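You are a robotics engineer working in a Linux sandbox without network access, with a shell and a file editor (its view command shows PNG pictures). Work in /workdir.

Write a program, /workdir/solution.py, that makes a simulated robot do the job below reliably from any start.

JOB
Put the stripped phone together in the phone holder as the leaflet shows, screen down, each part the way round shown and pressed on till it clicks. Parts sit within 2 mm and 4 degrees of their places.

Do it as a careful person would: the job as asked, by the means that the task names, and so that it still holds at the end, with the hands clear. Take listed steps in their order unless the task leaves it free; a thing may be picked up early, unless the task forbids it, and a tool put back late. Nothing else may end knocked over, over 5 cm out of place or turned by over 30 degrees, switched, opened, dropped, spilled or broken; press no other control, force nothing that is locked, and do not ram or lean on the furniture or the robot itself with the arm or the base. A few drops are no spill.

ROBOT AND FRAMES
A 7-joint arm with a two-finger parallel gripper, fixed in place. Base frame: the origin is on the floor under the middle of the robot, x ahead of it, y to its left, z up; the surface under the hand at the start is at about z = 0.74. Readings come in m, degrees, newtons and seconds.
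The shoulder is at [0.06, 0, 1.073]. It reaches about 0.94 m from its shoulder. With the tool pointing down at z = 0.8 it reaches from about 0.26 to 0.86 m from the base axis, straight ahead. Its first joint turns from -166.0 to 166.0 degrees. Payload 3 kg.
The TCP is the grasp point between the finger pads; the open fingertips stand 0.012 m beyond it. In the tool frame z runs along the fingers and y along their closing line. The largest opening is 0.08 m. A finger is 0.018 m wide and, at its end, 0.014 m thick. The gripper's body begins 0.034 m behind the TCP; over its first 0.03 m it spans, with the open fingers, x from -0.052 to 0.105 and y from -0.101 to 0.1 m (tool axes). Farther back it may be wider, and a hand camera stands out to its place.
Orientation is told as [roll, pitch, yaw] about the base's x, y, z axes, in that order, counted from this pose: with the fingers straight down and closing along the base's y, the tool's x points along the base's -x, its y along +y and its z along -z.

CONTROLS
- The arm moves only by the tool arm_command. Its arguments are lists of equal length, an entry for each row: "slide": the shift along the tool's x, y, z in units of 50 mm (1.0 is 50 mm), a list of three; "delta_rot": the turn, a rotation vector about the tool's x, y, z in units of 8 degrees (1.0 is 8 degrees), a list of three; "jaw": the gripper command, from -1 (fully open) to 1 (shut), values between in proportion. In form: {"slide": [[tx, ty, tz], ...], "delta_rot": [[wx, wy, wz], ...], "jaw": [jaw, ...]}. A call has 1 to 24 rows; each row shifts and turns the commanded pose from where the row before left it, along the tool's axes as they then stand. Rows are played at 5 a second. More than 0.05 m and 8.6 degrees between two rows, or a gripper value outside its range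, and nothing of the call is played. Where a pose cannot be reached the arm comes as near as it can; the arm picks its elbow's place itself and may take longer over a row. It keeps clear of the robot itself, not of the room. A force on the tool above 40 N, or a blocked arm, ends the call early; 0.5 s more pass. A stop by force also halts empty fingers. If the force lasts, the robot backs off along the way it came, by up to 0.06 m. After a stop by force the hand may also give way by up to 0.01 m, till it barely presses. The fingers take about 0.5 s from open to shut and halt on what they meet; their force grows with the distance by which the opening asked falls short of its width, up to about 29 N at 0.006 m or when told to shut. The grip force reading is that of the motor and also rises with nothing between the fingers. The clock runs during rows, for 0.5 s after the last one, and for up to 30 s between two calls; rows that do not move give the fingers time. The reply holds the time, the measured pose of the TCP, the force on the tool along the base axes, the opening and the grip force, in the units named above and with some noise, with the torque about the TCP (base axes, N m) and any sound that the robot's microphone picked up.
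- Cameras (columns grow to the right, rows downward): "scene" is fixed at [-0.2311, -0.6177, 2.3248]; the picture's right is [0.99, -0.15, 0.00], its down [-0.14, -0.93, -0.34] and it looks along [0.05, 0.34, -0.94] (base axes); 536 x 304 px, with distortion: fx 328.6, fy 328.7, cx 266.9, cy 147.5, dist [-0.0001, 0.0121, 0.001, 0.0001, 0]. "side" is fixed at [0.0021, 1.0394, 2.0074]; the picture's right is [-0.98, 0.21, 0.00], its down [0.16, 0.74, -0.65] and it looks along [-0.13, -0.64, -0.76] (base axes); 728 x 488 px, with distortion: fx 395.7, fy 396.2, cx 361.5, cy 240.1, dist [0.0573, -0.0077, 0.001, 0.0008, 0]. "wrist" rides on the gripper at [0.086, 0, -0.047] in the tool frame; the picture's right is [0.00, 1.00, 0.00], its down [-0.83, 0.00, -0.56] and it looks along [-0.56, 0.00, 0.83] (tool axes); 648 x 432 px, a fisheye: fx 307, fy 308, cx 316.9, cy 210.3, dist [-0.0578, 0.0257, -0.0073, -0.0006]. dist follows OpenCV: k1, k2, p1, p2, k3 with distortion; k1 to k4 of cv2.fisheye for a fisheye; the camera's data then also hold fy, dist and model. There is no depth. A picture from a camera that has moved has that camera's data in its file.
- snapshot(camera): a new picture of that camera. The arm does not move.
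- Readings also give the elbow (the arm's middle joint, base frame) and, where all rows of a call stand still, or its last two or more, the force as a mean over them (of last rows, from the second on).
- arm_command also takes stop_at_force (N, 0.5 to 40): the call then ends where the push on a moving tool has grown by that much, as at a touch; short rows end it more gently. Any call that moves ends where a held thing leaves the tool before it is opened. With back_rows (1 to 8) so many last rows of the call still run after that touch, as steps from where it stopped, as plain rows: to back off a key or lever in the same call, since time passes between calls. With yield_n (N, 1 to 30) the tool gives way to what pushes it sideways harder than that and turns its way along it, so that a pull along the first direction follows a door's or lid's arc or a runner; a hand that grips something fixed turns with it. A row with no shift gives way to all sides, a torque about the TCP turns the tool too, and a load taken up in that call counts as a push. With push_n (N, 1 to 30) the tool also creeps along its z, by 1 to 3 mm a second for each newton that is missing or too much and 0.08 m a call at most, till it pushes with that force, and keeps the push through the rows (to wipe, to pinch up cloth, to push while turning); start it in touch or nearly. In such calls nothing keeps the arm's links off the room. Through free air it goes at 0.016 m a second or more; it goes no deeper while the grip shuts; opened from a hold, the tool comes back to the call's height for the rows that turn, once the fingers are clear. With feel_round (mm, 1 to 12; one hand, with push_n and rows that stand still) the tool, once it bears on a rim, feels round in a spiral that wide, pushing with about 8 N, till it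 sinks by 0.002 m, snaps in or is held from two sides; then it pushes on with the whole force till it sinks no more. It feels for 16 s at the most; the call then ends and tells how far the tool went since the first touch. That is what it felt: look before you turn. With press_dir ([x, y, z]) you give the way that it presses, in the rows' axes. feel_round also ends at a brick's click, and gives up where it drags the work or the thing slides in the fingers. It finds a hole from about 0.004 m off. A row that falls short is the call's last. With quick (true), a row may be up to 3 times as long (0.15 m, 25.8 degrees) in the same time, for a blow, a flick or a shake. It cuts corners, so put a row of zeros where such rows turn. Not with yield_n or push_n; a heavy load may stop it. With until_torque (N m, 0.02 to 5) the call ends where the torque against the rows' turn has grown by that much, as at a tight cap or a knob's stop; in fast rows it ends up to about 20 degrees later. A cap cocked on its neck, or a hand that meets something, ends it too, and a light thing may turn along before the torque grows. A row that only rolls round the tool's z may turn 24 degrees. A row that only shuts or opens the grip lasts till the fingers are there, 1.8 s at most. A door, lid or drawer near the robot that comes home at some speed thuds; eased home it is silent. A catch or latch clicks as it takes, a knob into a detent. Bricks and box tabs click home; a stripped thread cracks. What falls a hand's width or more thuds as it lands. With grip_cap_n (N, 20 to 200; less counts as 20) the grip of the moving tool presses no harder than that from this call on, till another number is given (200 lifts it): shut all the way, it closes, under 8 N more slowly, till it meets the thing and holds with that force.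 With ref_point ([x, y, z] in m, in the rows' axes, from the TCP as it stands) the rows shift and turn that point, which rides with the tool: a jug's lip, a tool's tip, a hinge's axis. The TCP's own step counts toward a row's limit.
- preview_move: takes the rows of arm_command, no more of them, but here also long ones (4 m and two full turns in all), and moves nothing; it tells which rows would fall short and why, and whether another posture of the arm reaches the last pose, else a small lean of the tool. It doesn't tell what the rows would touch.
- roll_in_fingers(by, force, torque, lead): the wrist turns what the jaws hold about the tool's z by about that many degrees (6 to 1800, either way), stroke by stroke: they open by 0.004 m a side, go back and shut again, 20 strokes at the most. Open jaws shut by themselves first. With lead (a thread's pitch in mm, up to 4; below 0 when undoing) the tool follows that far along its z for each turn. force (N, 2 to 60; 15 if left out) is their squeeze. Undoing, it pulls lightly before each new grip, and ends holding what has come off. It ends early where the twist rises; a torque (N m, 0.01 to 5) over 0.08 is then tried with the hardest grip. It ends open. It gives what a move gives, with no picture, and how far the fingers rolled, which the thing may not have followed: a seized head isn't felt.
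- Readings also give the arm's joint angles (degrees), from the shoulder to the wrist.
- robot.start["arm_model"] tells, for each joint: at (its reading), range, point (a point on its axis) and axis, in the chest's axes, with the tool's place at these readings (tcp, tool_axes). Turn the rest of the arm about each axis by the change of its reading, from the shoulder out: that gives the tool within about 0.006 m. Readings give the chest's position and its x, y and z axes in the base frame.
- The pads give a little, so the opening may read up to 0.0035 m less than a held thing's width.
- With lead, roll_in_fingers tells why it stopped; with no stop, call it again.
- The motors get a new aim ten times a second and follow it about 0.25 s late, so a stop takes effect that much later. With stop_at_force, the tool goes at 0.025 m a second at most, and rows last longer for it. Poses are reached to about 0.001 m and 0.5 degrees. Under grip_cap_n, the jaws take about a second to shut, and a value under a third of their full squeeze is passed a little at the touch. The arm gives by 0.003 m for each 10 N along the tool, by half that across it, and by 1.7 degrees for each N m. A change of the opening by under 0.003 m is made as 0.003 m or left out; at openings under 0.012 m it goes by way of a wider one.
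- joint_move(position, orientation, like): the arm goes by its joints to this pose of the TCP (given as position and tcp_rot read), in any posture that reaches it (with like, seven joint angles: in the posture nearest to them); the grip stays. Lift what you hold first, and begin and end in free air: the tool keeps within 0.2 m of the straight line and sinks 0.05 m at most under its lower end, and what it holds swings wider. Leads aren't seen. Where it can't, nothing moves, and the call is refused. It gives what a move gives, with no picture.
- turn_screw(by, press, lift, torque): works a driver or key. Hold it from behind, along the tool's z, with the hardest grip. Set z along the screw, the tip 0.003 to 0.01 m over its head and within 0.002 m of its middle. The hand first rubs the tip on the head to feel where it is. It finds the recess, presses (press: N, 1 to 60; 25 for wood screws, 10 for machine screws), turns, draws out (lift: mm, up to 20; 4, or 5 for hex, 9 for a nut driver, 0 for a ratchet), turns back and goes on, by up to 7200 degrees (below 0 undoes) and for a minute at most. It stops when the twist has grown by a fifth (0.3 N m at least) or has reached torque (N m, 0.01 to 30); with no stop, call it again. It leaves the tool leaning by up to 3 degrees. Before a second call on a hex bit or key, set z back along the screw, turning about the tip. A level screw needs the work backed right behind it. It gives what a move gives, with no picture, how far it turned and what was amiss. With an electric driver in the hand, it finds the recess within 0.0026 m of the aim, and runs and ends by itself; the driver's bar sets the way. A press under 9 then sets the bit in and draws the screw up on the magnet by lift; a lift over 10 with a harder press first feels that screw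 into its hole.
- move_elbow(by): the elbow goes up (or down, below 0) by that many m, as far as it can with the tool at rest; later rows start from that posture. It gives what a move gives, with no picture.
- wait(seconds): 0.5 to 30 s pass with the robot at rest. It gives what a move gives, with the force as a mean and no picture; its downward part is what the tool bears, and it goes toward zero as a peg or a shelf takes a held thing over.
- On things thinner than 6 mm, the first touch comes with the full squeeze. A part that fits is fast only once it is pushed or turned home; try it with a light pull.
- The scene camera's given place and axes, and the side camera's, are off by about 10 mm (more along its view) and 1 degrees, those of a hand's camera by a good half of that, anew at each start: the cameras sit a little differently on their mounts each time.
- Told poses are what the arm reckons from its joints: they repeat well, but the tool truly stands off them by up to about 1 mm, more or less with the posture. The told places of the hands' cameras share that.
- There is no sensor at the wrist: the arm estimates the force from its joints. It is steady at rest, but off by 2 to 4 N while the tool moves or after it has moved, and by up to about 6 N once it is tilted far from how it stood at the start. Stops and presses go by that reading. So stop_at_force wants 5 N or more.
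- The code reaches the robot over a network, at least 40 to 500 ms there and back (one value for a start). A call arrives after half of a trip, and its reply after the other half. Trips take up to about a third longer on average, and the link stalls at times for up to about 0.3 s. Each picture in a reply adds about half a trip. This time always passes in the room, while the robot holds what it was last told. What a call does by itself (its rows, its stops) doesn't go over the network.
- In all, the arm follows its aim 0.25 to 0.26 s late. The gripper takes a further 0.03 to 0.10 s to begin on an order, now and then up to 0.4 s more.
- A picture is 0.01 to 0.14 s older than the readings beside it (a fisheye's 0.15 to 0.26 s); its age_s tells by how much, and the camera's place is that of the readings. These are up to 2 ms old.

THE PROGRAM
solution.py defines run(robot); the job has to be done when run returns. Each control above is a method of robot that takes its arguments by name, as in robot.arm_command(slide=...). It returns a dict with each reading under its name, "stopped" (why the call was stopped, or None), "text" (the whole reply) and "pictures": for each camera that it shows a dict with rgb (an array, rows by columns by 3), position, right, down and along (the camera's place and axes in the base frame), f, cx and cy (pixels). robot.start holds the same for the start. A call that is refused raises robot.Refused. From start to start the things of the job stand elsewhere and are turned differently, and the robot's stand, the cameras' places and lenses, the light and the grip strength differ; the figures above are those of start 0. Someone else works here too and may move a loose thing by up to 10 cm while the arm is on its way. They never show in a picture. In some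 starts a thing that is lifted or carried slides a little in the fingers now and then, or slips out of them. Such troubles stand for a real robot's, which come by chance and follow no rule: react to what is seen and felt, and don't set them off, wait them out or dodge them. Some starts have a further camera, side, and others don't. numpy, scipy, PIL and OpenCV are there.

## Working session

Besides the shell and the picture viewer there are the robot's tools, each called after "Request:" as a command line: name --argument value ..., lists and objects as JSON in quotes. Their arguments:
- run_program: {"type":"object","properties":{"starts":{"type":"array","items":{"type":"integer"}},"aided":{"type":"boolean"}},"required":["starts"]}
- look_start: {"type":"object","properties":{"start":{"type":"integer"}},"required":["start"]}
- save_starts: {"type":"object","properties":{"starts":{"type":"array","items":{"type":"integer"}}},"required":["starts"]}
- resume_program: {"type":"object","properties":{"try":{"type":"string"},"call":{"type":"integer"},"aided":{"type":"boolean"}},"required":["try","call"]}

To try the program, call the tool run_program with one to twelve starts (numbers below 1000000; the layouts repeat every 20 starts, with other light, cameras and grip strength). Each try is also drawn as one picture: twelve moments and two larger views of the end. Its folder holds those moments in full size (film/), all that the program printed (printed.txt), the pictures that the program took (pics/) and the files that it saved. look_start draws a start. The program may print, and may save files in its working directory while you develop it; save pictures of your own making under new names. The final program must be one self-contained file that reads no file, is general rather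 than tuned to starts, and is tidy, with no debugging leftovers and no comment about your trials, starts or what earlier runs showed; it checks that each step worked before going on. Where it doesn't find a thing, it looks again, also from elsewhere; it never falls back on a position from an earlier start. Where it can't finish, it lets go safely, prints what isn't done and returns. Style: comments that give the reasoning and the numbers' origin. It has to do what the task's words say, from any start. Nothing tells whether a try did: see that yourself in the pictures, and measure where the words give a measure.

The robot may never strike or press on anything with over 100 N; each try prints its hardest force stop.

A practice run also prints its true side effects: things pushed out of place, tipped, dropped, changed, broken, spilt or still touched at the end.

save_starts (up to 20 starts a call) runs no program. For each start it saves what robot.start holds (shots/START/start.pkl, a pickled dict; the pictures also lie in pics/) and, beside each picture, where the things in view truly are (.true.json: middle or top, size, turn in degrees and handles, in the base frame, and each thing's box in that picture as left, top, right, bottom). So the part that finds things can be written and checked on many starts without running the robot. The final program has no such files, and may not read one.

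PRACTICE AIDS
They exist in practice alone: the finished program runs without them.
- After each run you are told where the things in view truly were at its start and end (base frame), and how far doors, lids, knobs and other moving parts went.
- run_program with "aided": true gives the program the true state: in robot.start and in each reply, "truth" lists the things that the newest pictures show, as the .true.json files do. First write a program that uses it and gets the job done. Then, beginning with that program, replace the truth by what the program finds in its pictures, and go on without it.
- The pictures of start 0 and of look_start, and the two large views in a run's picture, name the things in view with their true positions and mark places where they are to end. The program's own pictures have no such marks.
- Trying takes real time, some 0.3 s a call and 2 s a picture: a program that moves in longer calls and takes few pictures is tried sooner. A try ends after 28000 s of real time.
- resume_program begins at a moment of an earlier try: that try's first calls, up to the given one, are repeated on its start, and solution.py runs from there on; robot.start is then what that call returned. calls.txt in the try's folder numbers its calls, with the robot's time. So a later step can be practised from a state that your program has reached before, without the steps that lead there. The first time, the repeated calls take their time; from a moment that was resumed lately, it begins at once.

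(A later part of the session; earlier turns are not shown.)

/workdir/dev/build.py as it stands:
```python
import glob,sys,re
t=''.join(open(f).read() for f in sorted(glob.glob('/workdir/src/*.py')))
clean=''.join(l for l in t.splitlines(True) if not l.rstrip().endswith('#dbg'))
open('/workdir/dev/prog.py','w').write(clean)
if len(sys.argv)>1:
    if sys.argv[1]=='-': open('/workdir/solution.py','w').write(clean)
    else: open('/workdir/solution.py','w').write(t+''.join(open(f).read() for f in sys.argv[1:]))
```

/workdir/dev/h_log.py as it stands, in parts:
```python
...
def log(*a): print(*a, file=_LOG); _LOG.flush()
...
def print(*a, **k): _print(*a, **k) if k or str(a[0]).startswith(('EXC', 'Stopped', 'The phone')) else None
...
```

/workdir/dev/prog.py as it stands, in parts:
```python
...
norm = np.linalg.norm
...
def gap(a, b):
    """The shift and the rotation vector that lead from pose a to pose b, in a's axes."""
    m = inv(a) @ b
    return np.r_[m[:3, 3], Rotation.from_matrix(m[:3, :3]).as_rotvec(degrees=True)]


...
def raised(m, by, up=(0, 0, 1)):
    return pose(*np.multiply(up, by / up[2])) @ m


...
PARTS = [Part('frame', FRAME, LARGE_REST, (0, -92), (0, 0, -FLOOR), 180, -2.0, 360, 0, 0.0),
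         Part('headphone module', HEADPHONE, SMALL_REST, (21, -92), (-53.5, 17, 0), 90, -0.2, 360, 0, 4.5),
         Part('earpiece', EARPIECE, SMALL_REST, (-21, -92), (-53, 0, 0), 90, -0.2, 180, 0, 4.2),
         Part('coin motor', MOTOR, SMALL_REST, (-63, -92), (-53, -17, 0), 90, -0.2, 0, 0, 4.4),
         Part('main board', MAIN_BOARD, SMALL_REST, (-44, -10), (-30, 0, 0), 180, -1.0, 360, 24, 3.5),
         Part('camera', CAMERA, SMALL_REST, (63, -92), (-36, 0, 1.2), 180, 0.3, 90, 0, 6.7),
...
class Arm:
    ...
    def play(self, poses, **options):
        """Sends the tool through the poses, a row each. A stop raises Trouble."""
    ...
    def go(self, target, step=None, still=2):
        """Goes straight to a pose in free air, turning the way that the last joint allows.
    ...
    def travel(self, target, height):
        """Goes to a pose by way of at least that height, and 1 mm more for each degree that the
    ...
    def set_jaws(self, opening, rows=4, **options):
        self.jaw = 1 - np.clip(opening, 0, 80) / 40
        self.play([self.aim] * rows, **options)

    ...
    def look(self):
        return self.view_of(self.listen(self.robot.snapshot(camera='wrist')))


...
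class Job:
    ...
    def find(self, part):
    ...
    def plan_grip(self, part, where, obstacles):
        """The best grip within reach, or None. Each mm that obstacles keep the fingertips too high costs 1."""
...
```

View /tmp/m.png

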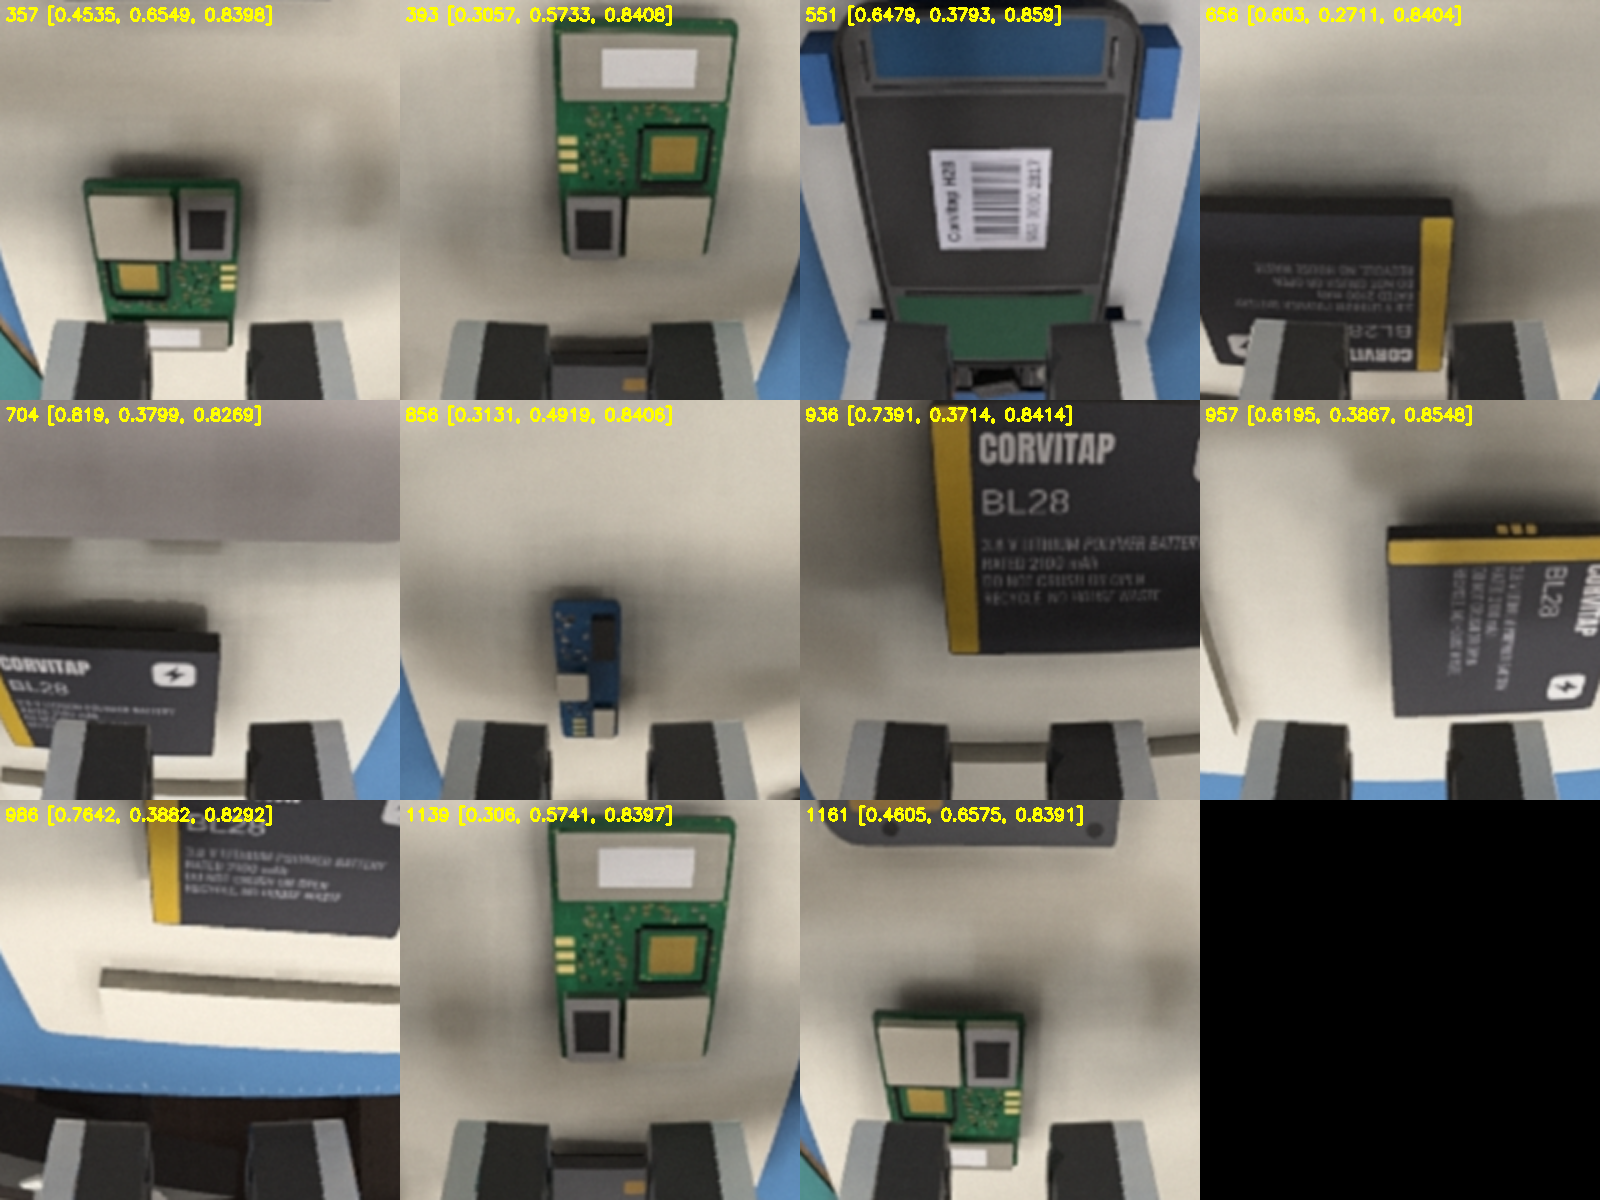

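```bash
cd /workdir && cat > dev/h_e.py <<'EOF'

# squeeze experiment on the earpiece
def _exp(s, part):
    part = PARTS[2]; arm = s.arm; rng = np.random.default_rng(int(1e6 * arm.reply['position'][0]))
    s.find(PARTS[1]); s.last_seen = None
    where = s.find(part)
    def truth():
        arm.look()
        t = [t for t in arm.robot.truth if 'earpiece' in t['name']]
        return t and (np.array(t[0]['centre']) * 1e3, t[0]['yaw'], t[0]['tilt'])
    t0 = truth()
    for k in range(40):
        grip = s.plan_grip(part, where, [])
        arm.jaw = 1 - grip.opening / 40
        if k == 0: arm.travel(raised(grip.tool, 8), s.clear)
        dz = rng.uniform(-0.7, 0.7)
        arm.go(raised(grip.tool, dz))
        ask = (5.4, 6.1, 6.5, 6.9)[k % 4]
        off = gap(grip.tool, arm.here)[:3]
        try: arm.set_jaws(ask, rows=6, grip_cap_n=20)
        except Trouble as e: log('STOP', ask, e)
        f1, o1, F = arm.reply['grip_force'], arm.opening, np.array(arm.reply['force'])
        arm.play([arm.aim] * 3)
        t = truth()
        log('EXP', ask, o1, f1, arm.opening, arm.reply['grip_force'], *off.round(2), *F, *((*(t[0] - t0[0]).round(1), t[1] - t0[1], t[2]) if t else (99,) * 5))
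        arm.set_jaws(grip.opening)
        if not t or norm(t[0] - t0[0]) > 4: break
    raise RuntimeError('enough')
Job.mount_part = _exp
EOF
python dev/build.py dev/h_log.py dev/h_e.py
```

```text
(no output)
```

Request:
run_program --starts '[229,209,249,0,1,2,3,4]' --aided true

```text
start 229: the program ran to its end; ended at 169 s after 94 calls; force stops 0; side effects: none; picture: runs/038_start229/film.png
truly, at the start (base frame, m): phone frame middle [0.624, 0.264, 0.754], turned -53.0 degrees; coin motor middle [0.281, 0.588, 0.753], turned -61.0 degrees; grilled earpiece middle [0.301, 0.551, 0.753], turned -61.0 degrees; headphone module middle [0.321, 0.515, 0.753], turned -61.0 degrees; phone main board middle [0.361, 0.612, 0.753], turned -61.0 degrees; square camera middle [0.342, 0.478, 0.754], turned -61.0 degrees; narrow charging board middle [0.402, 0.538, 0.753], turned -61.0 degrees; inner cover middle [0.444, 0.652, 0.753], turned -61.0 degrees; long loudspeaker middle [0.483, 0.582, 0.754], turned -61.0 degrees; flat battery middle [0.698, 0.319, 0.754], turned -53.0 degrees; phone back shell middle [0.772, 0.374, 0.755], turned -53.0 degrees
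truly, at the end (base frame, m): phone frame middle [0.624, 0.264, 0.754], turned -53.0 degrees; coin motor middle [0.281, 0.588, 0.753], turned -61.0 degrees; grilled earpiece middle [0.301, 0.551, 0.753], turned -61.0 degrees; headphone module middle [0.321, 0.515, 0.753], turned -61.0 degrees; phone main board middle [0.361, 0.612, 0.753], turned -61.0 degrees; square camera middle [0.342, 0.478, 0.754], turned -61.0 degrees; narrow charging board middle [0.402, 0.538, 0.753], turned -61.0 degrees; inner cover middle [0.444, 0.652, 0.753], turned -61.0 degrees; long loudspeaker middle [0.483, 0.582, 0.754], turned -61.0 degrees; flat battery middle [0.698, 0.319, 0.754], turned -53.0 degrees; phone back shell middle [0.772, 0.374, 0.755], turned -53.0 degrees; small parts rest middle [0.392, 0.578, 0.748], turned -61.0 degrees; small plug middle [0.295, 0.698, 0.744], turned -45.0 degrees; charging lead middle [0.19, 0.664, 0.742]; large plug middle [0.226, 0.77, 0.744], turned -45.0 degrees; blue phone middle [0.365, 0.832, 0.769], turned -45.0 degrees
Stopped, since the arm stopped: stopped in row 2: the held thing left the tool; the commanded pose is now the measured one. Not put in: frame, headphone module, earpiece, coin motor, main board, camera, charging board, inner cover, loudspeaker, battery, back shell.

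start 209: the program ran to its end; ended at 377 s after 252 calls; force stops 0; side effects: none; picture: runs/038_start209/film.png
truly, at the start (base frame, m): phone frame middle [0.624, 0.264, 0.754], turned -53.0 degrees; coin motor middle [0.281, 0.588, 0.753], turned -61.0 degrees; grilled earpiece middle [0.301, 0.551, 0.753], turned -61.0 degrees; headphone module middle [0.321, 0.515, 0.753], turned -61.0 degrees; phone main board middle [0.361, 0.612, 0.753], turned -61.0 degrees; square camera middle [0.342, 0.478, 0.754], turned -61.0 degrees; narrow charging board middle [0.402, 0.538, 0.753], turned -61.0 degrees; inner cover middle [0.444, 0.652, 0.753], turned -61.0 degrees; long loudspeaker middle [0.483, 0.582, 0.754], turned -61.0 degrees; flat battery middle [0.698, 0.319, 0.754], turned -53.0 degrees; phone back shell middle [0.772, 0.374, 0.755], turned -53.0 degrees; large parts rest middle [0.698, 0.319, 0.749], turned -53.0 degrees; small parts rest middle [0.392, 0.577, 0.748], turned -61.0 degrees
truly, at the end (base frame, m): phone frame middle [0.624, 0.264, 0.754], turned -53.0 degrees; coin motor middle [0.281, 0.588, 0.753], turned -61.0 degrees; grilled earpiece middle [0.301, 0.552, 0.753], turned -61.0 degrees; headphone module middle [0.321, 0.515, 0.753], turned -61.0 degrees; phone main board middle [0.361, 0.612, 0.753], turned -61.0 degrees; square camera middle [0.342, 0.478, 0.754], turned -61.0 degrees; narrow charging board middle [0.402, 0.538, 0.753], turned -61.0 degrees; inner cover middle [0.444, 0.652, 0.753], turned -61.0 degrees; long loudspeaker middle [0.483, 0.582, 0.754], turned -61.0 degrees; flat battery middle [0.698, 0.319, 0.754], turned -53.0 degrees; phone back shell middle [0.772, 0.374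, 0.755], turned -53.0 degrees; small parts rest middle [0.392, 0.578, 0.748], turned -61.0 degrees; small plug middle [0.295, 0.698, 0.744], turned -45.0 degrees; charging lead middle [0.19, 0.664, 0.742]; large plug middle [0.226, 0.77, 0.744], turned -45.0 degrees; blue phone middle [0.365, 0.832, 0.769], turned -45.0 degrees
EXC RuntimeError: enough

start 249: the program ran to its end; ended at 218 s after 155 calls; force stops 0; side effects: none; picture: runs/038_start249/film.png
truly, at the start (base frame, m): phone frame middle [0.624, 0.264, 0.754], turned -53.0 degrees; phone main board middle [0.361, 0.612, 0.753], turned -61.0 degrees; narrow charging board middle [0.402, 0.538, 0.753], turned -61.0 degrees; inner cover middle [0.444, 0.652, 0.753], turned -61.0 degrees; long loudspeaker middle [0.483, 0.582, 0.754], turned -61.0 degrees; flat battery middle [0.698, 0.319, 0.754], turned -53.0 degrees; phone back shell middle [0.772, 0.374, 0.755], turned -53.0 degrees; charging lead middle [0.19, 0.664, 0.742]; charging lead middle [0.077, 0.777, 0.742]
truly, at the end (base frame, m): phone frame middle [0.624, 0.264, 0.754], turned -53.0 degrees; coin motor middle [0.281, 0.588, 0.753], turned -61.0 degrees; grilled earpiece middle [0.301, 0.552, 0.753], turned -60.0 degrees; headphone module middle [0.321, 0.515, 0.753], turned -61.0 degrees; phone main board middle [0.361, 0.612, 0.753], turned -61.0 degrees; square camera middle [0.342, 0.478, 0.754], turned -61.0 degrees; narrow charging board middle [0.402, 0.538, 0.753], turned -61.0 degrees; inner cover middle [0.444, 0.652, 0.753], turned -61.0 degrees; long loudspeaker middle [0.483, 0.582, 0.754], turned -61.0 degrees; flat battery middle [0.698, 0.319, 0.754], turned -53.0 degrees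; phone back shell middle [0.772, 0.374, 0.755], turned -53.0 degrees; small parts rest middle [0.392, 0.577, 0.748], turned -61.0 degrees; small plug middle [0.295, 0.698, 0.744], turned -45.0 degrees; charging lead middle [0.19, 0.664, 0.742]; large plug middle [0.226, 0.77, 0.744], turned -45.0 degrees; blue phone middle [0.365, 0.832, 0.769], turned -45.0 degrees
Stopped, since the arm stopped: stopped in row 1: the held thing left the tool; the commanded pose is now the measured one. Not put in: frame, headphone module, earpiece, coin motor, main board, camera, charging board, inner cover, loudspeaker, battery, back shell.

start 0: the program ran to its end; ended at 370 s after 275 calls; force stops 0; side effects: none; picture: runs/038_start0/film.png
truly, at the start (base frame, m): phone frame middle [0.456, -0.368, 0.754], turned -65.0 degrees; coin motor middle [0.449, 0.208, 0.753], turned -88.0 degrees; grilled earpiece middle [0.451, 0.166, 0.753], turned -88.0 degrees; headphone module middle [0.452, 0.124, 0.753], turned -88.0 degrees; phone main board middle [0.532, 0.193, 0.753], turned -88.0 degrees; square camera middle [0.454, 0.082, 0.754], turned -88.0 degrees; narrow charging board middle [0.535, 0.108, 0.753], turned -88.0 degrees; inner cover middle [0.624, 0.191, 0.753], turned -88.0 degrees; long loudspeaker middle [0.627, 0.111, 0.754], turned -88.0 degrees; flat battery middle [0.539, -0.329, 0.754], turned -65.0 degrees; phone back shell middle [0.622, -0.29, 0.755], turned -65.0 degrees; large parts rest middle [0.539, -0.329, 0.749], turned -65.0 degrees; phone leaflet middle [0.849, -0.094, 0.873], turned -93.0 degrees; small parts rest middle [0.543, 0.148, 0.748], turned -88.0 degrees
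truly, at the end (base frame, m): phone frame middle [0.456, -0.368, 0.754], turned -65.0 degrees; coin motor middle [0.449, 0.209, 0.753], turned -88.0 degrees; grilled earpiece middle [0.452, 0.166, 0.753], turned -86.0 degrees; headphone module middle [0.452, 0.125, 0.753], turned -89.0 degrees; phone main board middle [0.532, 0.193, 0.753], turned -88.0 degrees; square camera middle [0.453, 0.083, 0.754], turned -88.0 degrees; narrow charging board middle [0.535, 0.108, 0.753], turned -88.0 degrees; inner cover middle [0.624, 0.192, 0.753], turned -88.0 degrees; long loudspeaker middle [0.626, 0.112, 0.754], turned -88.0 degrees; flat battery middle [0.539, -0.329, 0.754], turned -65.0 degrees; phone back shell middle [0.622, -0.29, 0.755], turned -65.0 degrees; small parts rest middle [0.543, 0.149, 0.748], turned -88.0 degrees; small plug middle [0.553, 0.285, 0.744], turned -90.0 degrees; charging lead middle [0.454, 0.335, 0.742]; large plug middle [0.554, 0.385, 0.744], turned -90.0 degrees; blue phone middle [0.696, 0.33, 0.769], turned -90.0 degrees
EXC RuntimeError: enough

start 1: the program ran to its end; ended at 278 s after 180 calls; force stops 0; side effects: none; picture: runs/038_start1/film.png
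truly, at the start (base frame, m): phone frame middle [0.553, 0.176, 0.754], turned -36.0 degrees; coin motor middle [0.199, 0.578, 0.753], turned -50.0 degrees; headphone module middle [0.253, 0.513, 0.753], turned -50.0 degrees; phone main board middle [0.273, 0.617, 0.753], turned -50.0 degrees; narrow charging board middle [0.328, 0.551, 0.753], turned -50.0 degrees; inner cover middle [0.347, 0.672, 0.753], turned -50.0 degrees; long loudspeaker middle [0.398, 0.61, 0.754], turned -50.0 degrees; flat battery middle [0.607, 0.25, 0.754], turned -36.0 degrees; phone back shell middle [0.662, 0.324, 0.755], turned -36.0 degrees; charging lead middle [0.084, 0.628, 0.742]; small plug middle [0.189, 0.663, 0.744], turned -45.0 degrees
truly, at the end (base frame, m): phone frame middle [0.553, 0.176, 0.754], turned -36.0 degrees; coin motor middle [0.199, 0.578, 0.753], turned -50.0 degrees; grilled earpiece middle [0.226, 0.546, 0.753], turned -50.0 degrees; headphone module middle [0.252, 0.513, 0.753], turned -50.0 degrees; phone main board middle [0.273, 0.617, 0.753], turned -50.0 degrees; square camera middle [0.279, 0.481, 0.754], turned -50.0 degrees; narrow charging board middle [0.328, 0.551, 0.753], turned -50.0 degrees; inner cover middle [0.347, 0.672, 0.753], turned -50.0 degrees; long loudspeaker middle [0.398, 0.61, 0.754], turned -50.0 degrees; flat battery middle [0.607, 0.25, 0.754], turned -36.0 degrees; phone back shell middle [0.662, 0.324, 0.755], turned -36.0 degrees; small parts rest middle [0.31, 0.588, 0.748], turned -50.0 degrees; small plug middle [0.189, 0.663, 0.744], turned -45.0 degrees; charging lead middle [0.084, 0.628, 0.742]; large plug middle [0.119, 0.735, 0.744], turned -45.0 degrees; blue phone middle [0.259, 0.796, 0.769], turned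 -45.0 degrees
Stopped, since the arm stopped: stopped in row 2: the held thing left the tool; the commanded pose is now the measured one. Not put in: frame, headphone module, earpiece, coin motor, main board, camera, charging board, inner cover, loudspeaker, battery, back shell.

start 2: the program ran to its end; ended at 231 s after 112 calls; force stops 0; side effects: none; picture: runs/038_start2/film.png
truly, at the start (base frame, m): phone frame middle [0.503, 0.145, 0.754], turned -65.0 degrees; coin motor middle [0.171, 0.481, 0.753], turned -35.0 degrees; grilled earpiece middle [0.206, 0.457, 0.753], turned -35.0 degrees; headphone module middle [0.241, 0.434, 0.753], turned -35.0 degrees; phone main board middle [0.233, 0.538, 0.753], turned -35.0 degrees; square camera middle [0.275, 0.41, 0.754], turned -35.0 degrees; narrow charging board middle [0.303, 0.49, 0.753], turned -35.0 degrees; inner cover middle [0.289, 0.612, 0.753], turned -35.0 degrees; long loudspeaker middle [0.355, 0.566, 0.754], turned -35.0 degrees; flat battery middle [0.587, 0.183, 0.754], turned -65.0 degrees; phone back shell middle [0.67, 0.222, 0.755], turned -65.0 degrees; large parts rest middle [0.587, 0.183, 0.749], turned -65.0 degrees
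truly, at the end (base frame, m): phone frame middle [0.503, 0.145, 0.754], turned -65.0 degrees; coin motor middle [0.172, 0.481, 0.753], turned -34.0 degrees; grilled earpiece middle [0.206, 0.457, 0.753], turned -35.0 degrees; headphone module middle [0.241, 0.433, 0.753], turned -35.0 degrees; phone main board middle [0.233, 0.538, 0.753], turned -34.0 degrees; square camera middle [0.275, 0.41, 0.754], turned -34.0 degrees; narrow charging board middle [0.303, 0.49, 0.753], turned -34.0 degrees; inner cover middle [0.289, 0.612, 0.753], turned -34.0 degrees; long loudspeaker middle [0.355, 0.566, 0.754], turned -34.0 degrees; flat battery middle [0.587, 0.183, 0.754], turned -65.0 degrees; phone back shell middle [0.67, 0.222, 0.755], turned -65.0 degrees; small parts rest middle [0.275, 0.521, 0.748], turned -34.0 degrees; small plug middle [0.154, 0.628, 0.744], turned -45.0 degrees; charging lead middle [0.049, 0.593, 0.742]; large plug middle [0.084, 0.699, 0.744], turned -45.0 degrees; blue phone middle [0.223, 0.761, 0.769], turned -45.0 degrees
Stopped, since the arm stopped: stopped in row 2: the held thing left the tool; the commanded pose is now the measured one. Not put in: frame, headphone module, earpiece, coin motor, main board, camera, charging board, inner cover, loudspeaker, battery, back shell.

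start 3: the program ran to its end; ended at 134 s after 84 calls; force stops 0; side effects: none; picture: runs/038_start3/film.png
truly, at the start (base frame, m): phone frame middle [0.569, 0.145, 0.754], turned -44.0 degrees; coin motor middle [0.235, 0.478, 0.753], turned -35.0 degrees; grilled earpiece middle [0.269, 0.454, 0.753], turned -35.0 degrees; headphone module middle [0.304, 0.43, 0.753], turned -35.0 degrees; phone main board middle [0.297, 0.535, 0.753], turned -35.0 degrees; square camera middle [0.338, 0.406, 0.754], turned -35.0 degrees; narrow charging board middle [0.366, 0.486, 0.753], turned -35.0 degrees; inner cover middle [0.353, 0.608, 0.753], turned -35.0 degrees; long loudspeaker middle [0.419, 0.562, 0.754], turned -35.0 degrees; flat battery middle [0.634, 0.211, 0.754], turned -44.0 degrees; phone back shell middle [0.698, 0.277, 0.755], turned -44.0 degrees; large parts rest middle [0.634, 0.211, 0.749], turned -44.0 degrees
truly, at the end (base frame, m): phone frame middle [0.569, 0.145, 0.754], turned -44.0 degrees; coin motor middle [0.235, 0.478, 0.753], turned -35.0 degrees; grilled earpiece middle [0.269, 0.455, 0.753], turned -34.0 degrees; headphone module middle [0.304, 0.43, 0.753], turned -35.0 degrees; phone main board middle [0.297, 0.535, 0.753], turned -35.0 degrees; square camera middle [0.338, 0.406, 0.754], turned -35.0 degrees; narrow charging board middle [0.366, 0.486, 0.753], turned -35.0 degrees; inner cover middle [0.353, 0.608, 0.753], turned -35.0 degrees; long loudspeaker middle [0.419, 0.562, 0.754], turned -35.0 degrees; flat battery middle [0.634, 0.211, 0.754], turned -44.0 degrees; phone back shell middle [0.698, 0.277, 0.755], turned -44.0 degrees; small parts rest middle [0.339, 0.517, 0.748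], turned -35.0 degrees; small plug middle [0.224, 0.628, 0.744], turned -45.0 degrees; charging lead middle [0.119, 0.593, 0.742]; large plug middle [0.155, 0.699, 0.744], turned -45.0 degrees; blue phone middle [0.294, 0.761, 0.769], turned -45.0 degrees
Stopped, since the arm stopped: stopped in row 2: the held thing left the tool; the commanded pose is now the measured one. Not put in: frame, headphone module, earpiece, coin motor, main board, camera, charging board, inner cover, loudspeaker, battery, back shell.

start 4: the program ran to its end; ended at 359 s after 262 calls; force stops 0; side effects: none; picture: runs/038_start4/film.png
truly, at the start (base frame, m): phone frame middle [0.58, 0.124, 0.754], turned -54.0 degrees; coin motor middle [0.227, 0.443, 0.753], turned -33.0 degrees; grilled earpiece middle [0.262, 0.42, 0.753], turned -33.0 degrees; headphone module middle [0.297, 0.397, 0.753], turned -33.0 degrees; phone main board middle [0.287, 0.502, 0.753], turned -33.0 degrees; square camera middle [0.332, 0.375, 0.754], turned -33.0 degrees; narrow charging board middle [0.358, 0.456, 0.753], turned -33.0 degrees; inner cover middle [0.341, 0.577, 0.753], turned -33.0 degrees; long loudspeaker middle [0.408, 0.533, 0.754], turned -33.0 degrees; flat battery middle [0.654, 0.178, 0.754], turned -54.0 degrees; phone back shell middle [0.729, 0.232, 0.755], turned -54.0 degrees; small parts rest middle [0.33, 0.486, 0.748], turned -33.0 degrees; charging lead middle [0.119, 0.593, 0.742]; small plug middle [0.224, 0.628, 0.744], turned -45.0 degrees
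truly, at the end (base frame, m): phone frame middle [0.58, 0.124, 0.754], turned -54.0 degrees; coin motor middle [0.227, 0.443, 0.753], turned -33.0 degrees; grilled earpiece middle [0.262, 0.421, 0.753], turned -33.0 degrees; headphone module middle [0.297, 0.397, 0.753], turned -33.0 degrees; phone main board middle [0.287, 0.502, 0.753], turned -33.0 degrees; square camera middle [0.332, 0.375, 0.754], turned -33.0 degrees; narrow charging board middle [0.358, 0.456, 0.753], turned -33.0 degrees; inner cover middle [0.341, 0.577, 0.753], turned -33.0 degrees; long loudspeaker middle [0.407, 0.533, 0.754], turned -33.0 degrees; flat battery middle [0.654, 0.178, 0.754], turned -54.0 degrees; phone back shell middle [0.729, 0.232, 0.755], turned -54.0 degrees; small parts rest middle [0.33, 0.486, 0.748], turned -33.0 degrees; small plug middle [0.224, 0.628, 0.744], turned -45.0 degrees; charging lead middle [0.119, 0.593, 0.742]; large plug middle [0.155, 0.699, 0.744], turned -45.0 degrees; blue phone middle [0.294, 0.761, 0.769], turned -45.0 degrees
EXC RuntimeError: enough
```

```bash
cd /workdir && python - <<'EOF'
import glob,numpy as np
np.set_printoptions(precision=1,suppress=True,linewidth=200)
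allr=[]
for f in sorted(glob.glob('runs/038_*/log.txt')):
    L=open(f).read().splitlines()
    r=np.array([[float(x) for x in l.split()[1:]] for l in L if l.startswith('EXP')]); allr.append(r)
    print(f.split('/')[1],len(r),'last',r[-1][:5],[l[:60] for l in L if l.startswith('STOP')], ' '.join('%.1f:%.0f'%(a,np.median(r[r[:,0]==a,4])) for a in (5.4,6.1,6.5,6.9) if (r[:,0]==a).any()))
r=np.vstack(allr)
for a in (5.4,6.1,6.5,6.9):
    q=r[r[:,0]==a]
    P=lambda c:np.percentile(c,[0,10,50,90,100])
    print(a,len(q),'open',P(q[:,3]),'f1',P(q[:,2]),'f2',P(q[:,4]),'Fz',P(q[:,10]),'dz',P(q[:,13]),'tilt',P(q[:,15]))
EOF
```

```text
038_start0 40 last [ 6.9 10.9  0.   7.  21. ] ['STOP 6.9 the arm stopped: stopped in row 6: the held thing l', 'STOP 6.9 the arm stopped: stopped in row 6: the held thing l', 'STOP 6.9 the arm stopped: stopped in row 6: the held thing l', 'STOP 6.9 the arm stopped: stopped in row 6: the held thing l', 'STOP 6.9 the arm stopped: stopped in row 6: the held thing l', 'STOP 6.9 the arm stopped: stopped in row 4: the held thing l', 'STOP 6.9 the arm stopped: stopped in row 6: the held thing l', 'STOP 6.9 the arm stopped: stopped in row 5: the held thing l', 'STOP 6.9 the arm stopped: stopped in row 6: the held thing l', 'STOP 6.9 the arm stopped: stopped in row 6: the held thing l'] 5.4:23 6.1:23 6.5:22 6.9:21
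038_start1 23 last [ 6.5  7.  23.5  7.  24.1] ['STOP 6.9 the arm stopped: stopped in row 4: the held thing l', 'STOP 6.9 the arm stopped: stopped in row 6: the held thing l', 'STOP 6.9 the arm stopped: stopped in row 4: the held thing l', 'STOP 6.9 the arm stopped: stopped in row 6: the held thing l', 'STOP 6.9 the arm stopped: stopped in row 6: the held thing l'] 5.4:22 6.1:22 6.5:22 6.9:0
038_start2 7 last [ 6.5  6.7 28.6  6.7 29. ] [] 5.4:31 6.1:33 6.5:30 6.9:0
038_start209 40 last [ 6.9  6.9 24.3  6.7 26.9] ['STOP 6.9 the arm stopped: stopped in row 4: the held thing l', 'STOP 6.9 the arm stopped: stopped in row 4: the held thing l'] 5.4:26 6.1:26 6.5:27 6.9:14
038_start229 7 last [ 6.5  6.9 26.3  6.9 25.7] ['STOP 6.9 the arm stopped: stopped in row 6: the held thing l'] 5.4:27 6.1:29 6.5:26 6.9:0
038_start249 19 last [ 6.5  7.  26.2  7.  25.6] ['STOP 6.9 the arm stopped: stopped in row 4: the held thing l', 'STOP 6.9 the arm stopped: stopped in row 6: the held thing l', 'STOP 6.9 the arm stopped: stopped in row 6: the held thing l'] 5.4:25 6.1:26 6.5:26 6.9:25
038_start3 3 last [ 6.5  6.8 22.   6.8 22.1] [] 5.4:23 6.1:23 6.5:22
038_start4 40 last [ 6.9 11.   0.2  6.8 22.2] ['STOP 6.9 the arm stopped: stopped in row 4: the held thing l', 'STOP 6.9 the arm stopped: stopped in row 6: the held thing l', 'STOP 6.9 the arm stopped: stopped in row 3: the held thing l', 'STOP 6.9 the arm stopped: stopped in row 6: the held thing l', 'STOP 6.9 the arm stopped: stopped in row 6: the held thing l', 'STOP 6.9 the arm stopped: stopped in row 6: the held thing l', 'STOP 6.9 the arm stopped: stopped in row 6: the held thing l', 'STOP 6.9 the arm stopped: stopped in row 6: the held thing l', 'STOP 6.9 the arm stopped: stopped in row 6: the held thing l', 'STOP 6.9 the arm stopped: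 stopped in row 6: the held thing l'] 5.4:23 6.1:23 6.5:23 6.9:12
5.4 46 open [6.7 6.7 6.9 7.  7.2] f1 [16.9 21.5 23.7 27.6 31.5] f2 [17.3 21.4 23.4 27.1 32.1] Fz [-1.5 -0.6  0.4  1.8  3.3] dz [0. 0. 0. 1. 1.] tilt [ 0.  0.  0.  3. 10.]
6.1 46 open [6.7 6.7 6.9 7.  7.3] f1 [17.4 21.2 23.9 28.1 34.4] f2 [17.  21.6 23.9 28.  34.2] Fz [-1.4 -1.1  0.3  1.2  2.2] dz [0. 0. 0. 1. 2.] tilt [ 0.   0.   0.   1.5 12. ]
6.5 46 open [6.7 6.7 6.8 7.  7.5] f1 [20.2 20.8 23.5 28.6 30.1] f2 [20.4 21.2 23.4 28.4 30.4] Fz [-2.  -0.9  0.3  1.4  3.3] dz [0. 0. 0. 1. 2.] tilt [ 0.  0.  0.  2. 17.]
6.9 41 open [ 6.7  6.8  7.3 11.8 13.9] f1 [ 0.   0.   0.1 24.5 25.1] f2 [ 0.   0.  20.7 24.8 27. ] Fz [-1.6 -1.3  0.3  1.2  2.4] dz [0. 0. 0. 0. 1.] tilt [ 0.  0.  0.  0. 10.]
```

```bash
cd /workdir && python - <<'EOF'
import glob,numpy as np
np.set_printoptions(precision=1,suppress=True,linewidth=200)
for f in sorted(glob.glob('runs/038_*/log.txt')):
    L=open(f).read().splitlines()
    r=np.array([[float(x) for x in l.split()[1:]] for l in L if l.startswith('EXP')])
    r=r[r[:,0]<6.8]
    r=r[np.argsort(r[:,7])]
    print(f.split('/')[1],' '.join('%.1f/%.1f:%d,%d'%(x[7],x[6],x[13],x[15]) for x in r))
EOF
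grep -n "def square" -A22 src/e_job.py | grep -v '#dbg'
```

```text
038_start0 -1.1/0.2:0,0 -0.9/-0.2:0,0 -0.8/-0.0:0,1 -0.8/-0.4:1,17 -0.6/-0.3:1,0 -0.4/0.1:1,0 -0.4/0.2:1,3 -0.4/0.3:0,0 -0.4/0.1:0,0 -0.1/-0.4:0,0 -0.1/-0.2:0,0 -0.0/-0.3:1,0 -0.0/-0.4:0,1 -0.0/0.1:0,0 -0.0/-0.1:0,0 -0.0/-0.1:0,0 -0.0/0.3:0,0 0.1/-0.8:2,1 0.1/-0.2:0,0 0.1/-0.1:0,0 0.1/0.6:0,0 0.1/0.4:0,0 0.2/0.2:0,9 0.2/0.5:1,1 0.4/-0.0:0,0 0.4/-0.6:1,7 0.4/0.2:0,0 0.4/-0.0:0,0 0.5/0.5:0,0 0.8/-0.1:0,0
038_start1 -1.0/0.0:0,0 -0.8/0.1:0,0 -0.6/-0.2:1,0 -0.5/-0.2:0,0 -0.4/0.1:0,0 -0.4/0.1:0,0 -0.2/0.1:1,0 -0.1/-0.4:1,0 -0.0/-0.2:0,0 0.2/-0.1:0,0 0.4/-0.1:1,0 0.4/-0.2:0,0 0.4/0.2:0,0 0.5/0.2:2,3 0.5/0.0:1,0 0.5/0.0:0,0 0.5/-0.2:1,0 0.8/-0.2:1,0
038_start2 -0.7/-0.5:1,0 -0.1/0.3:0,0 -0.1/0.3:0,0 -0.1/0.2:0,3 0.3/0.2:0,1 0.6/-0.5:1,4
038_start209 -1.0/0.0:1,3 -0.9/0.2:0,0 -0.7/-0.1:1,1 -0.4/-0.2:1,3 -0.4/0.8:0,0 -0.2/-0.2:1,0 -0.2/0.1:1,0 -0.1/0.1:1,12 -0.0/-0.0:1,0 -0.0/-0.3:1,0 -0.0/0.5:0,0 0.1/0.2:1,0 0.2/0.1:0,1 0.2/-0.3:1,0 0.2/0.2:1,3 0.3/0.7:2,0 0.3/-0.2:0,0 0.3/-0.2:0,0 0.3/-0.3:0,1 0.4/0.3:0,0 0.4/0.1:0,0 0.4/0.1:1,0 0.4/0.1:0,0 0.4/-0.6:0,0 0.5/-0.1:0,0 0.5/-0.1:0,1 0.7/-0.1:1,10 0.8/-0.1:0,0 1.1/0.2:1,0 1.1/-0.5:1,2
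038_start229 -0.7/-0.2:1,0 -0.5/0.2:1,0 -0.3/0.3:1,3 0.1/-0.1:0,0 1.2/0.4:1,3 1.3/0.0:0,0
038_start249 -1.3/-0.0:0,0 -0.8/-0.3:1,1 -0.6/0.0:0,1 -0.6/0.1:0,1 -0.2/-0.2:1,2 0.1/0.1:0,1 0.1/-0.0:0,0 0.1/-0.0:1,0 0.2/-0.1:0,0 0.2/0.1:0,0 0.3/0.3:1,0 0.3/0.0:0,0 0.4/-0.2:1,1 0.5/0.1:1,0 0.6/0.1:1,2
038_start3 -0.3/0.4:0,0 0.5/-0.0:0,1 1.0/0.1:0,0
038_start4 -0.9/-0.1:0,0 -0.6/0.8:1,0 -0.6/-0.1:0,0 -0.4/-0.1:0,0 -0.4/0.2:0,0 -0.3/-0.1:0,3 -0.3/-0.2:0,0 -0.3/-0.3:0,0 -0.3/-0.2:0,0 -0.3/0.8:1,1 -0.2/0.3:0,0 -0.2/0.3:1,1 -0.2/-0.1:0,1 -0.2/0.1:0,1 -0.2/0.0:0,0 -0.2/0.1:0,0 -0.2/-0.1:0,0 -0.1/0.2:0,0 -0.1/-0.4:0,0 0.1/0.1:0,2 0.1/0.1:0,0 0.2/-0.6:0,1 0.2/-0.2:0,0 0.3/-0.1:0,0 0.5/0.0:0,0 0.5/-0.1:0,0 0.6/0.0:0,0 0.8/0.1:0,0 1.0/0.1:0,0 1.0/-0.2:0,0
447:    def square(self, part):
448-        """A small part may have dropped askew, since the fingertips stop on the frame's rim. It is
449-        taken again by its top, which squares it, and nudged down."""
450-        arm, seat, width = self.arm, self.seat(part), part.shapes[0].w
451-        tool = stance([*seat[:2, 3], self.floor + part.seat[2] + 3.4 + TIP], yaw_of(seat) + part.turn)
452-        if norm(gap(arm.aim, tool)) > 6:
453-            arm.jaw = 1 - (width + 6) / 40
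454-            arm.travel(raised(tool, 6), tool[2, 3] + 12)
455-            arm.descend(tool[2, 3], 1.5, touched)
456-        else:
457-            arm.settle(tool)
458-        arm.set_jaws(width - 2.7, rows=6)
460-        arm.descend(tool[2, 3] - 5, 1, lambda gain: gain > 7 or arm.clicked)
462-        arm.set_jaws(width + 4)
463-
464-    def press(self, part):
465-        """Presses the part with the fingertips; returns how far it stays proud of its home.
466-
467-        On its clips a part stands 1 to 2 mm proud, and the stiffest clips need 26 N. One that stands
468-        higher lies on something else and isn't forced. After the click 7 N seat it fully.
469-        """
```

```bash
cd /workdir && cat dev/off.py | head -50; python - <<'EOF'
import glob,re,numpy as np
best={}
for f in glob.glob('/workdir/runs/03[0-7]_*/log.txt'):
    p=None
    for l in open(f):
        if l.startswith('===='): p=l.split()[1]
        if l.startswith('  press') and '*' in l:
            s=l.split()[1:]; n=max(i for i,x in enumerate(s) if '*' in x)+1
            best.setdefault(p,[]).append((n,f.split('/')[-2],' '.join(s[max(0,n-3):n])))
for p,v in best.items(): print(p,len(v),sorted(v)[-2:])
EOF
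```

```text
import sys,time,json,pickle,glob,os; sys.path.insert(0,'/workdir/dev')
from prog import *
np.set_printoptions(precision=2,suppress=True,linewidth=200)
def ps(m): return '[%.1f %.1f %.1f | %.1f %.1f %.1f]' % (*m[:3, 3], *Rotation.from_matrix(m[:3, :3]).as_euler('xyz', degrees=True)[::-1])
def rundir(r):
    return r if os.path.isdir(r) else glob.glob('/workdir/runs/'+r)[0]
def metas(run):
    M=pickle.load(open(rundir(run)+'/meta.pkl','rb'))
    F=sorted(glob.glob(rundir(run)+'/pics/*_wrist.png'),key=lambda f:int(os.path.basename(f).split('_')[0]))[-len(M):]
    for m,f in zip(M,F): m['file']=f[:-4]
    return M
def view(run,m,mount=None):
    f=m['file']; pic=json.load(open(f+'.json')); pic['rgb']=cv2.imread(f+'.png')[...,::-1]
    v=View(pic,m['tool'],m['opening'],m['mount'] if mount is None else mount); v.n=m['n']; return v
def overlay(v,shapes,where,others=(),k=4,box=None,text='',gamma=0.8,reach=1.5):
    e=v.expect(shapes,where,others)
    if box is None:
        p=v.project(apply(where,rims(shapes[:1],0.8)[0])); c=(p.min(0)+p.max(0))/2; h=(p.max(0)-p.min(0)).max()/2+12
    else: c,h=np.array(box[:2],float),box[2]
    S=k if k>20 else int(2*h*k); k=S/(2*h)
    M=np.array([[k,0,S/2-k*c[0]],[0,k,S/2-k*c[1]]]); im=cv2.warpAffine(v.rgb,M,(S,S),flags=cv2.INTER_CUBIC)
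    im=np.ascontiguousarray((255*(np.clip(im,0,255)/255)**gamma).astype(np.uint8))
    if len(e.points):
        p=e.pixels; found,weight,_=v.measure(e,reach); miss=np.abs(np.sum((p-found)*e.across,1))
        for q,w,m in zip(p@M[:,:2].T+M[:,2],weight,miss):
            cv2.circle(im,(int(q[0]*4),int(q[1]*4)),3,(0,255,0) if w>0.5 and m<0.8 else (255,0,0) if w>0.5 else (255,0,255),-1,cv2.LINE_AA,2)
    for i,t in enumerate(text.split('\n')): cv2.putText(im,t,(3,13+13*i),0,0.42,(255,255,0),2); cv2.putText(im,t,(3,13+13*i),0,0.42,(0,0,0),1)
    return im
def sheet(ims,cols,f='/workdir/v/a.png'):
    ims=list(ims)
    while len(ims)%cols: ims.append(0*ims[0])
    cv2.imwrite(f,np.vstack([np.hstack(ims[k:k+cols]) for k in range(0,len(ims),cols)])[...,::-1])
KEY={'frame':'phone frame','headphone module':'headphone','earpiece':'earpiece','coin motor':'coin','main board':'main board','camera':'square camera','charging board':'charging board','inner cover':'inner cover','loudspeaker':'loudspeaker','battery':'battery','back shell':'back shell'}
PART={p.name:p for p in PARTS}
def tru(m,name=None):
    t=[t for t in m['truth'] or [] if KEY[name or m['part']] in t['name'] and 'size' in t]
    return t[0] if t else None
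def crop(v,c,h,S=200,text=''):
    k=S/(2*h); M=np.array([[k,0,S/2-k*c[0]],[0,k,S/2-k*c[1]]]); im=np.ascontiguousarray(np.clip(cv2.warpAffine(v.rgb,M,(S,S),flags=cv2.INTER_CUBIC),0,255).astype(np.uint8))
    for i,t in enumerate(text.split('\n')): cv2.putText(im,t,(3,13+13*i),0,0.42,(255,255,0),2); cv2.putText(im,t,(3,13+13*i),0,0.42,(0,0,0),1)
    return im
coin 57 [(5, '034_start152', '1.0:3 0.9:6 -0.2:8*'), (6, '030_start117', '1.2:5 0.9:7 0.2:8*')]
main 56 [(9, '034_start154', '0.7:13 0.6:15 -0.6:16*'), (9, '034_start157', '1.1:12 1.0:13 -0.1:13*')]
charging 49 [(8, '032_start132', '0.7:7 0.5:9 -0.5:10*'), (8, '032_start136', '0.6:10 0.5:12 -0.3:12*')]
inner 42 [(8, '034_start159', '1.4:10 1.1:12 0.2:13*'), (8, '035_start163', '1.1:10 1.0:12 0.0:13*')]
loudspeaker 37 [(8, '030_start9', '0.8:9 0.7:10 -0.2:12*'), (8, '034_start153', '0.9:8 0.8:10 -0.1:12*')]
battery 39 [(7, '035_start161', '1.0:6 0.9:9 0.0:11*'), (7, '035_start164', '0.9:8 0.8:10 -0.1:12*')]
back 39 [(13, '034_start157', '1.3:21 1.2:23 0.2:24*'), (13, '034_start158', '1.1:20 1.0:22 -0.2:24*')]
earpiece 1 [(2, '032_start135', '2.9:0 0.5:-0*')]
headphone 1 [(12, '035_start162', '1.1:20 1.0:21 0.0:22*')]
```

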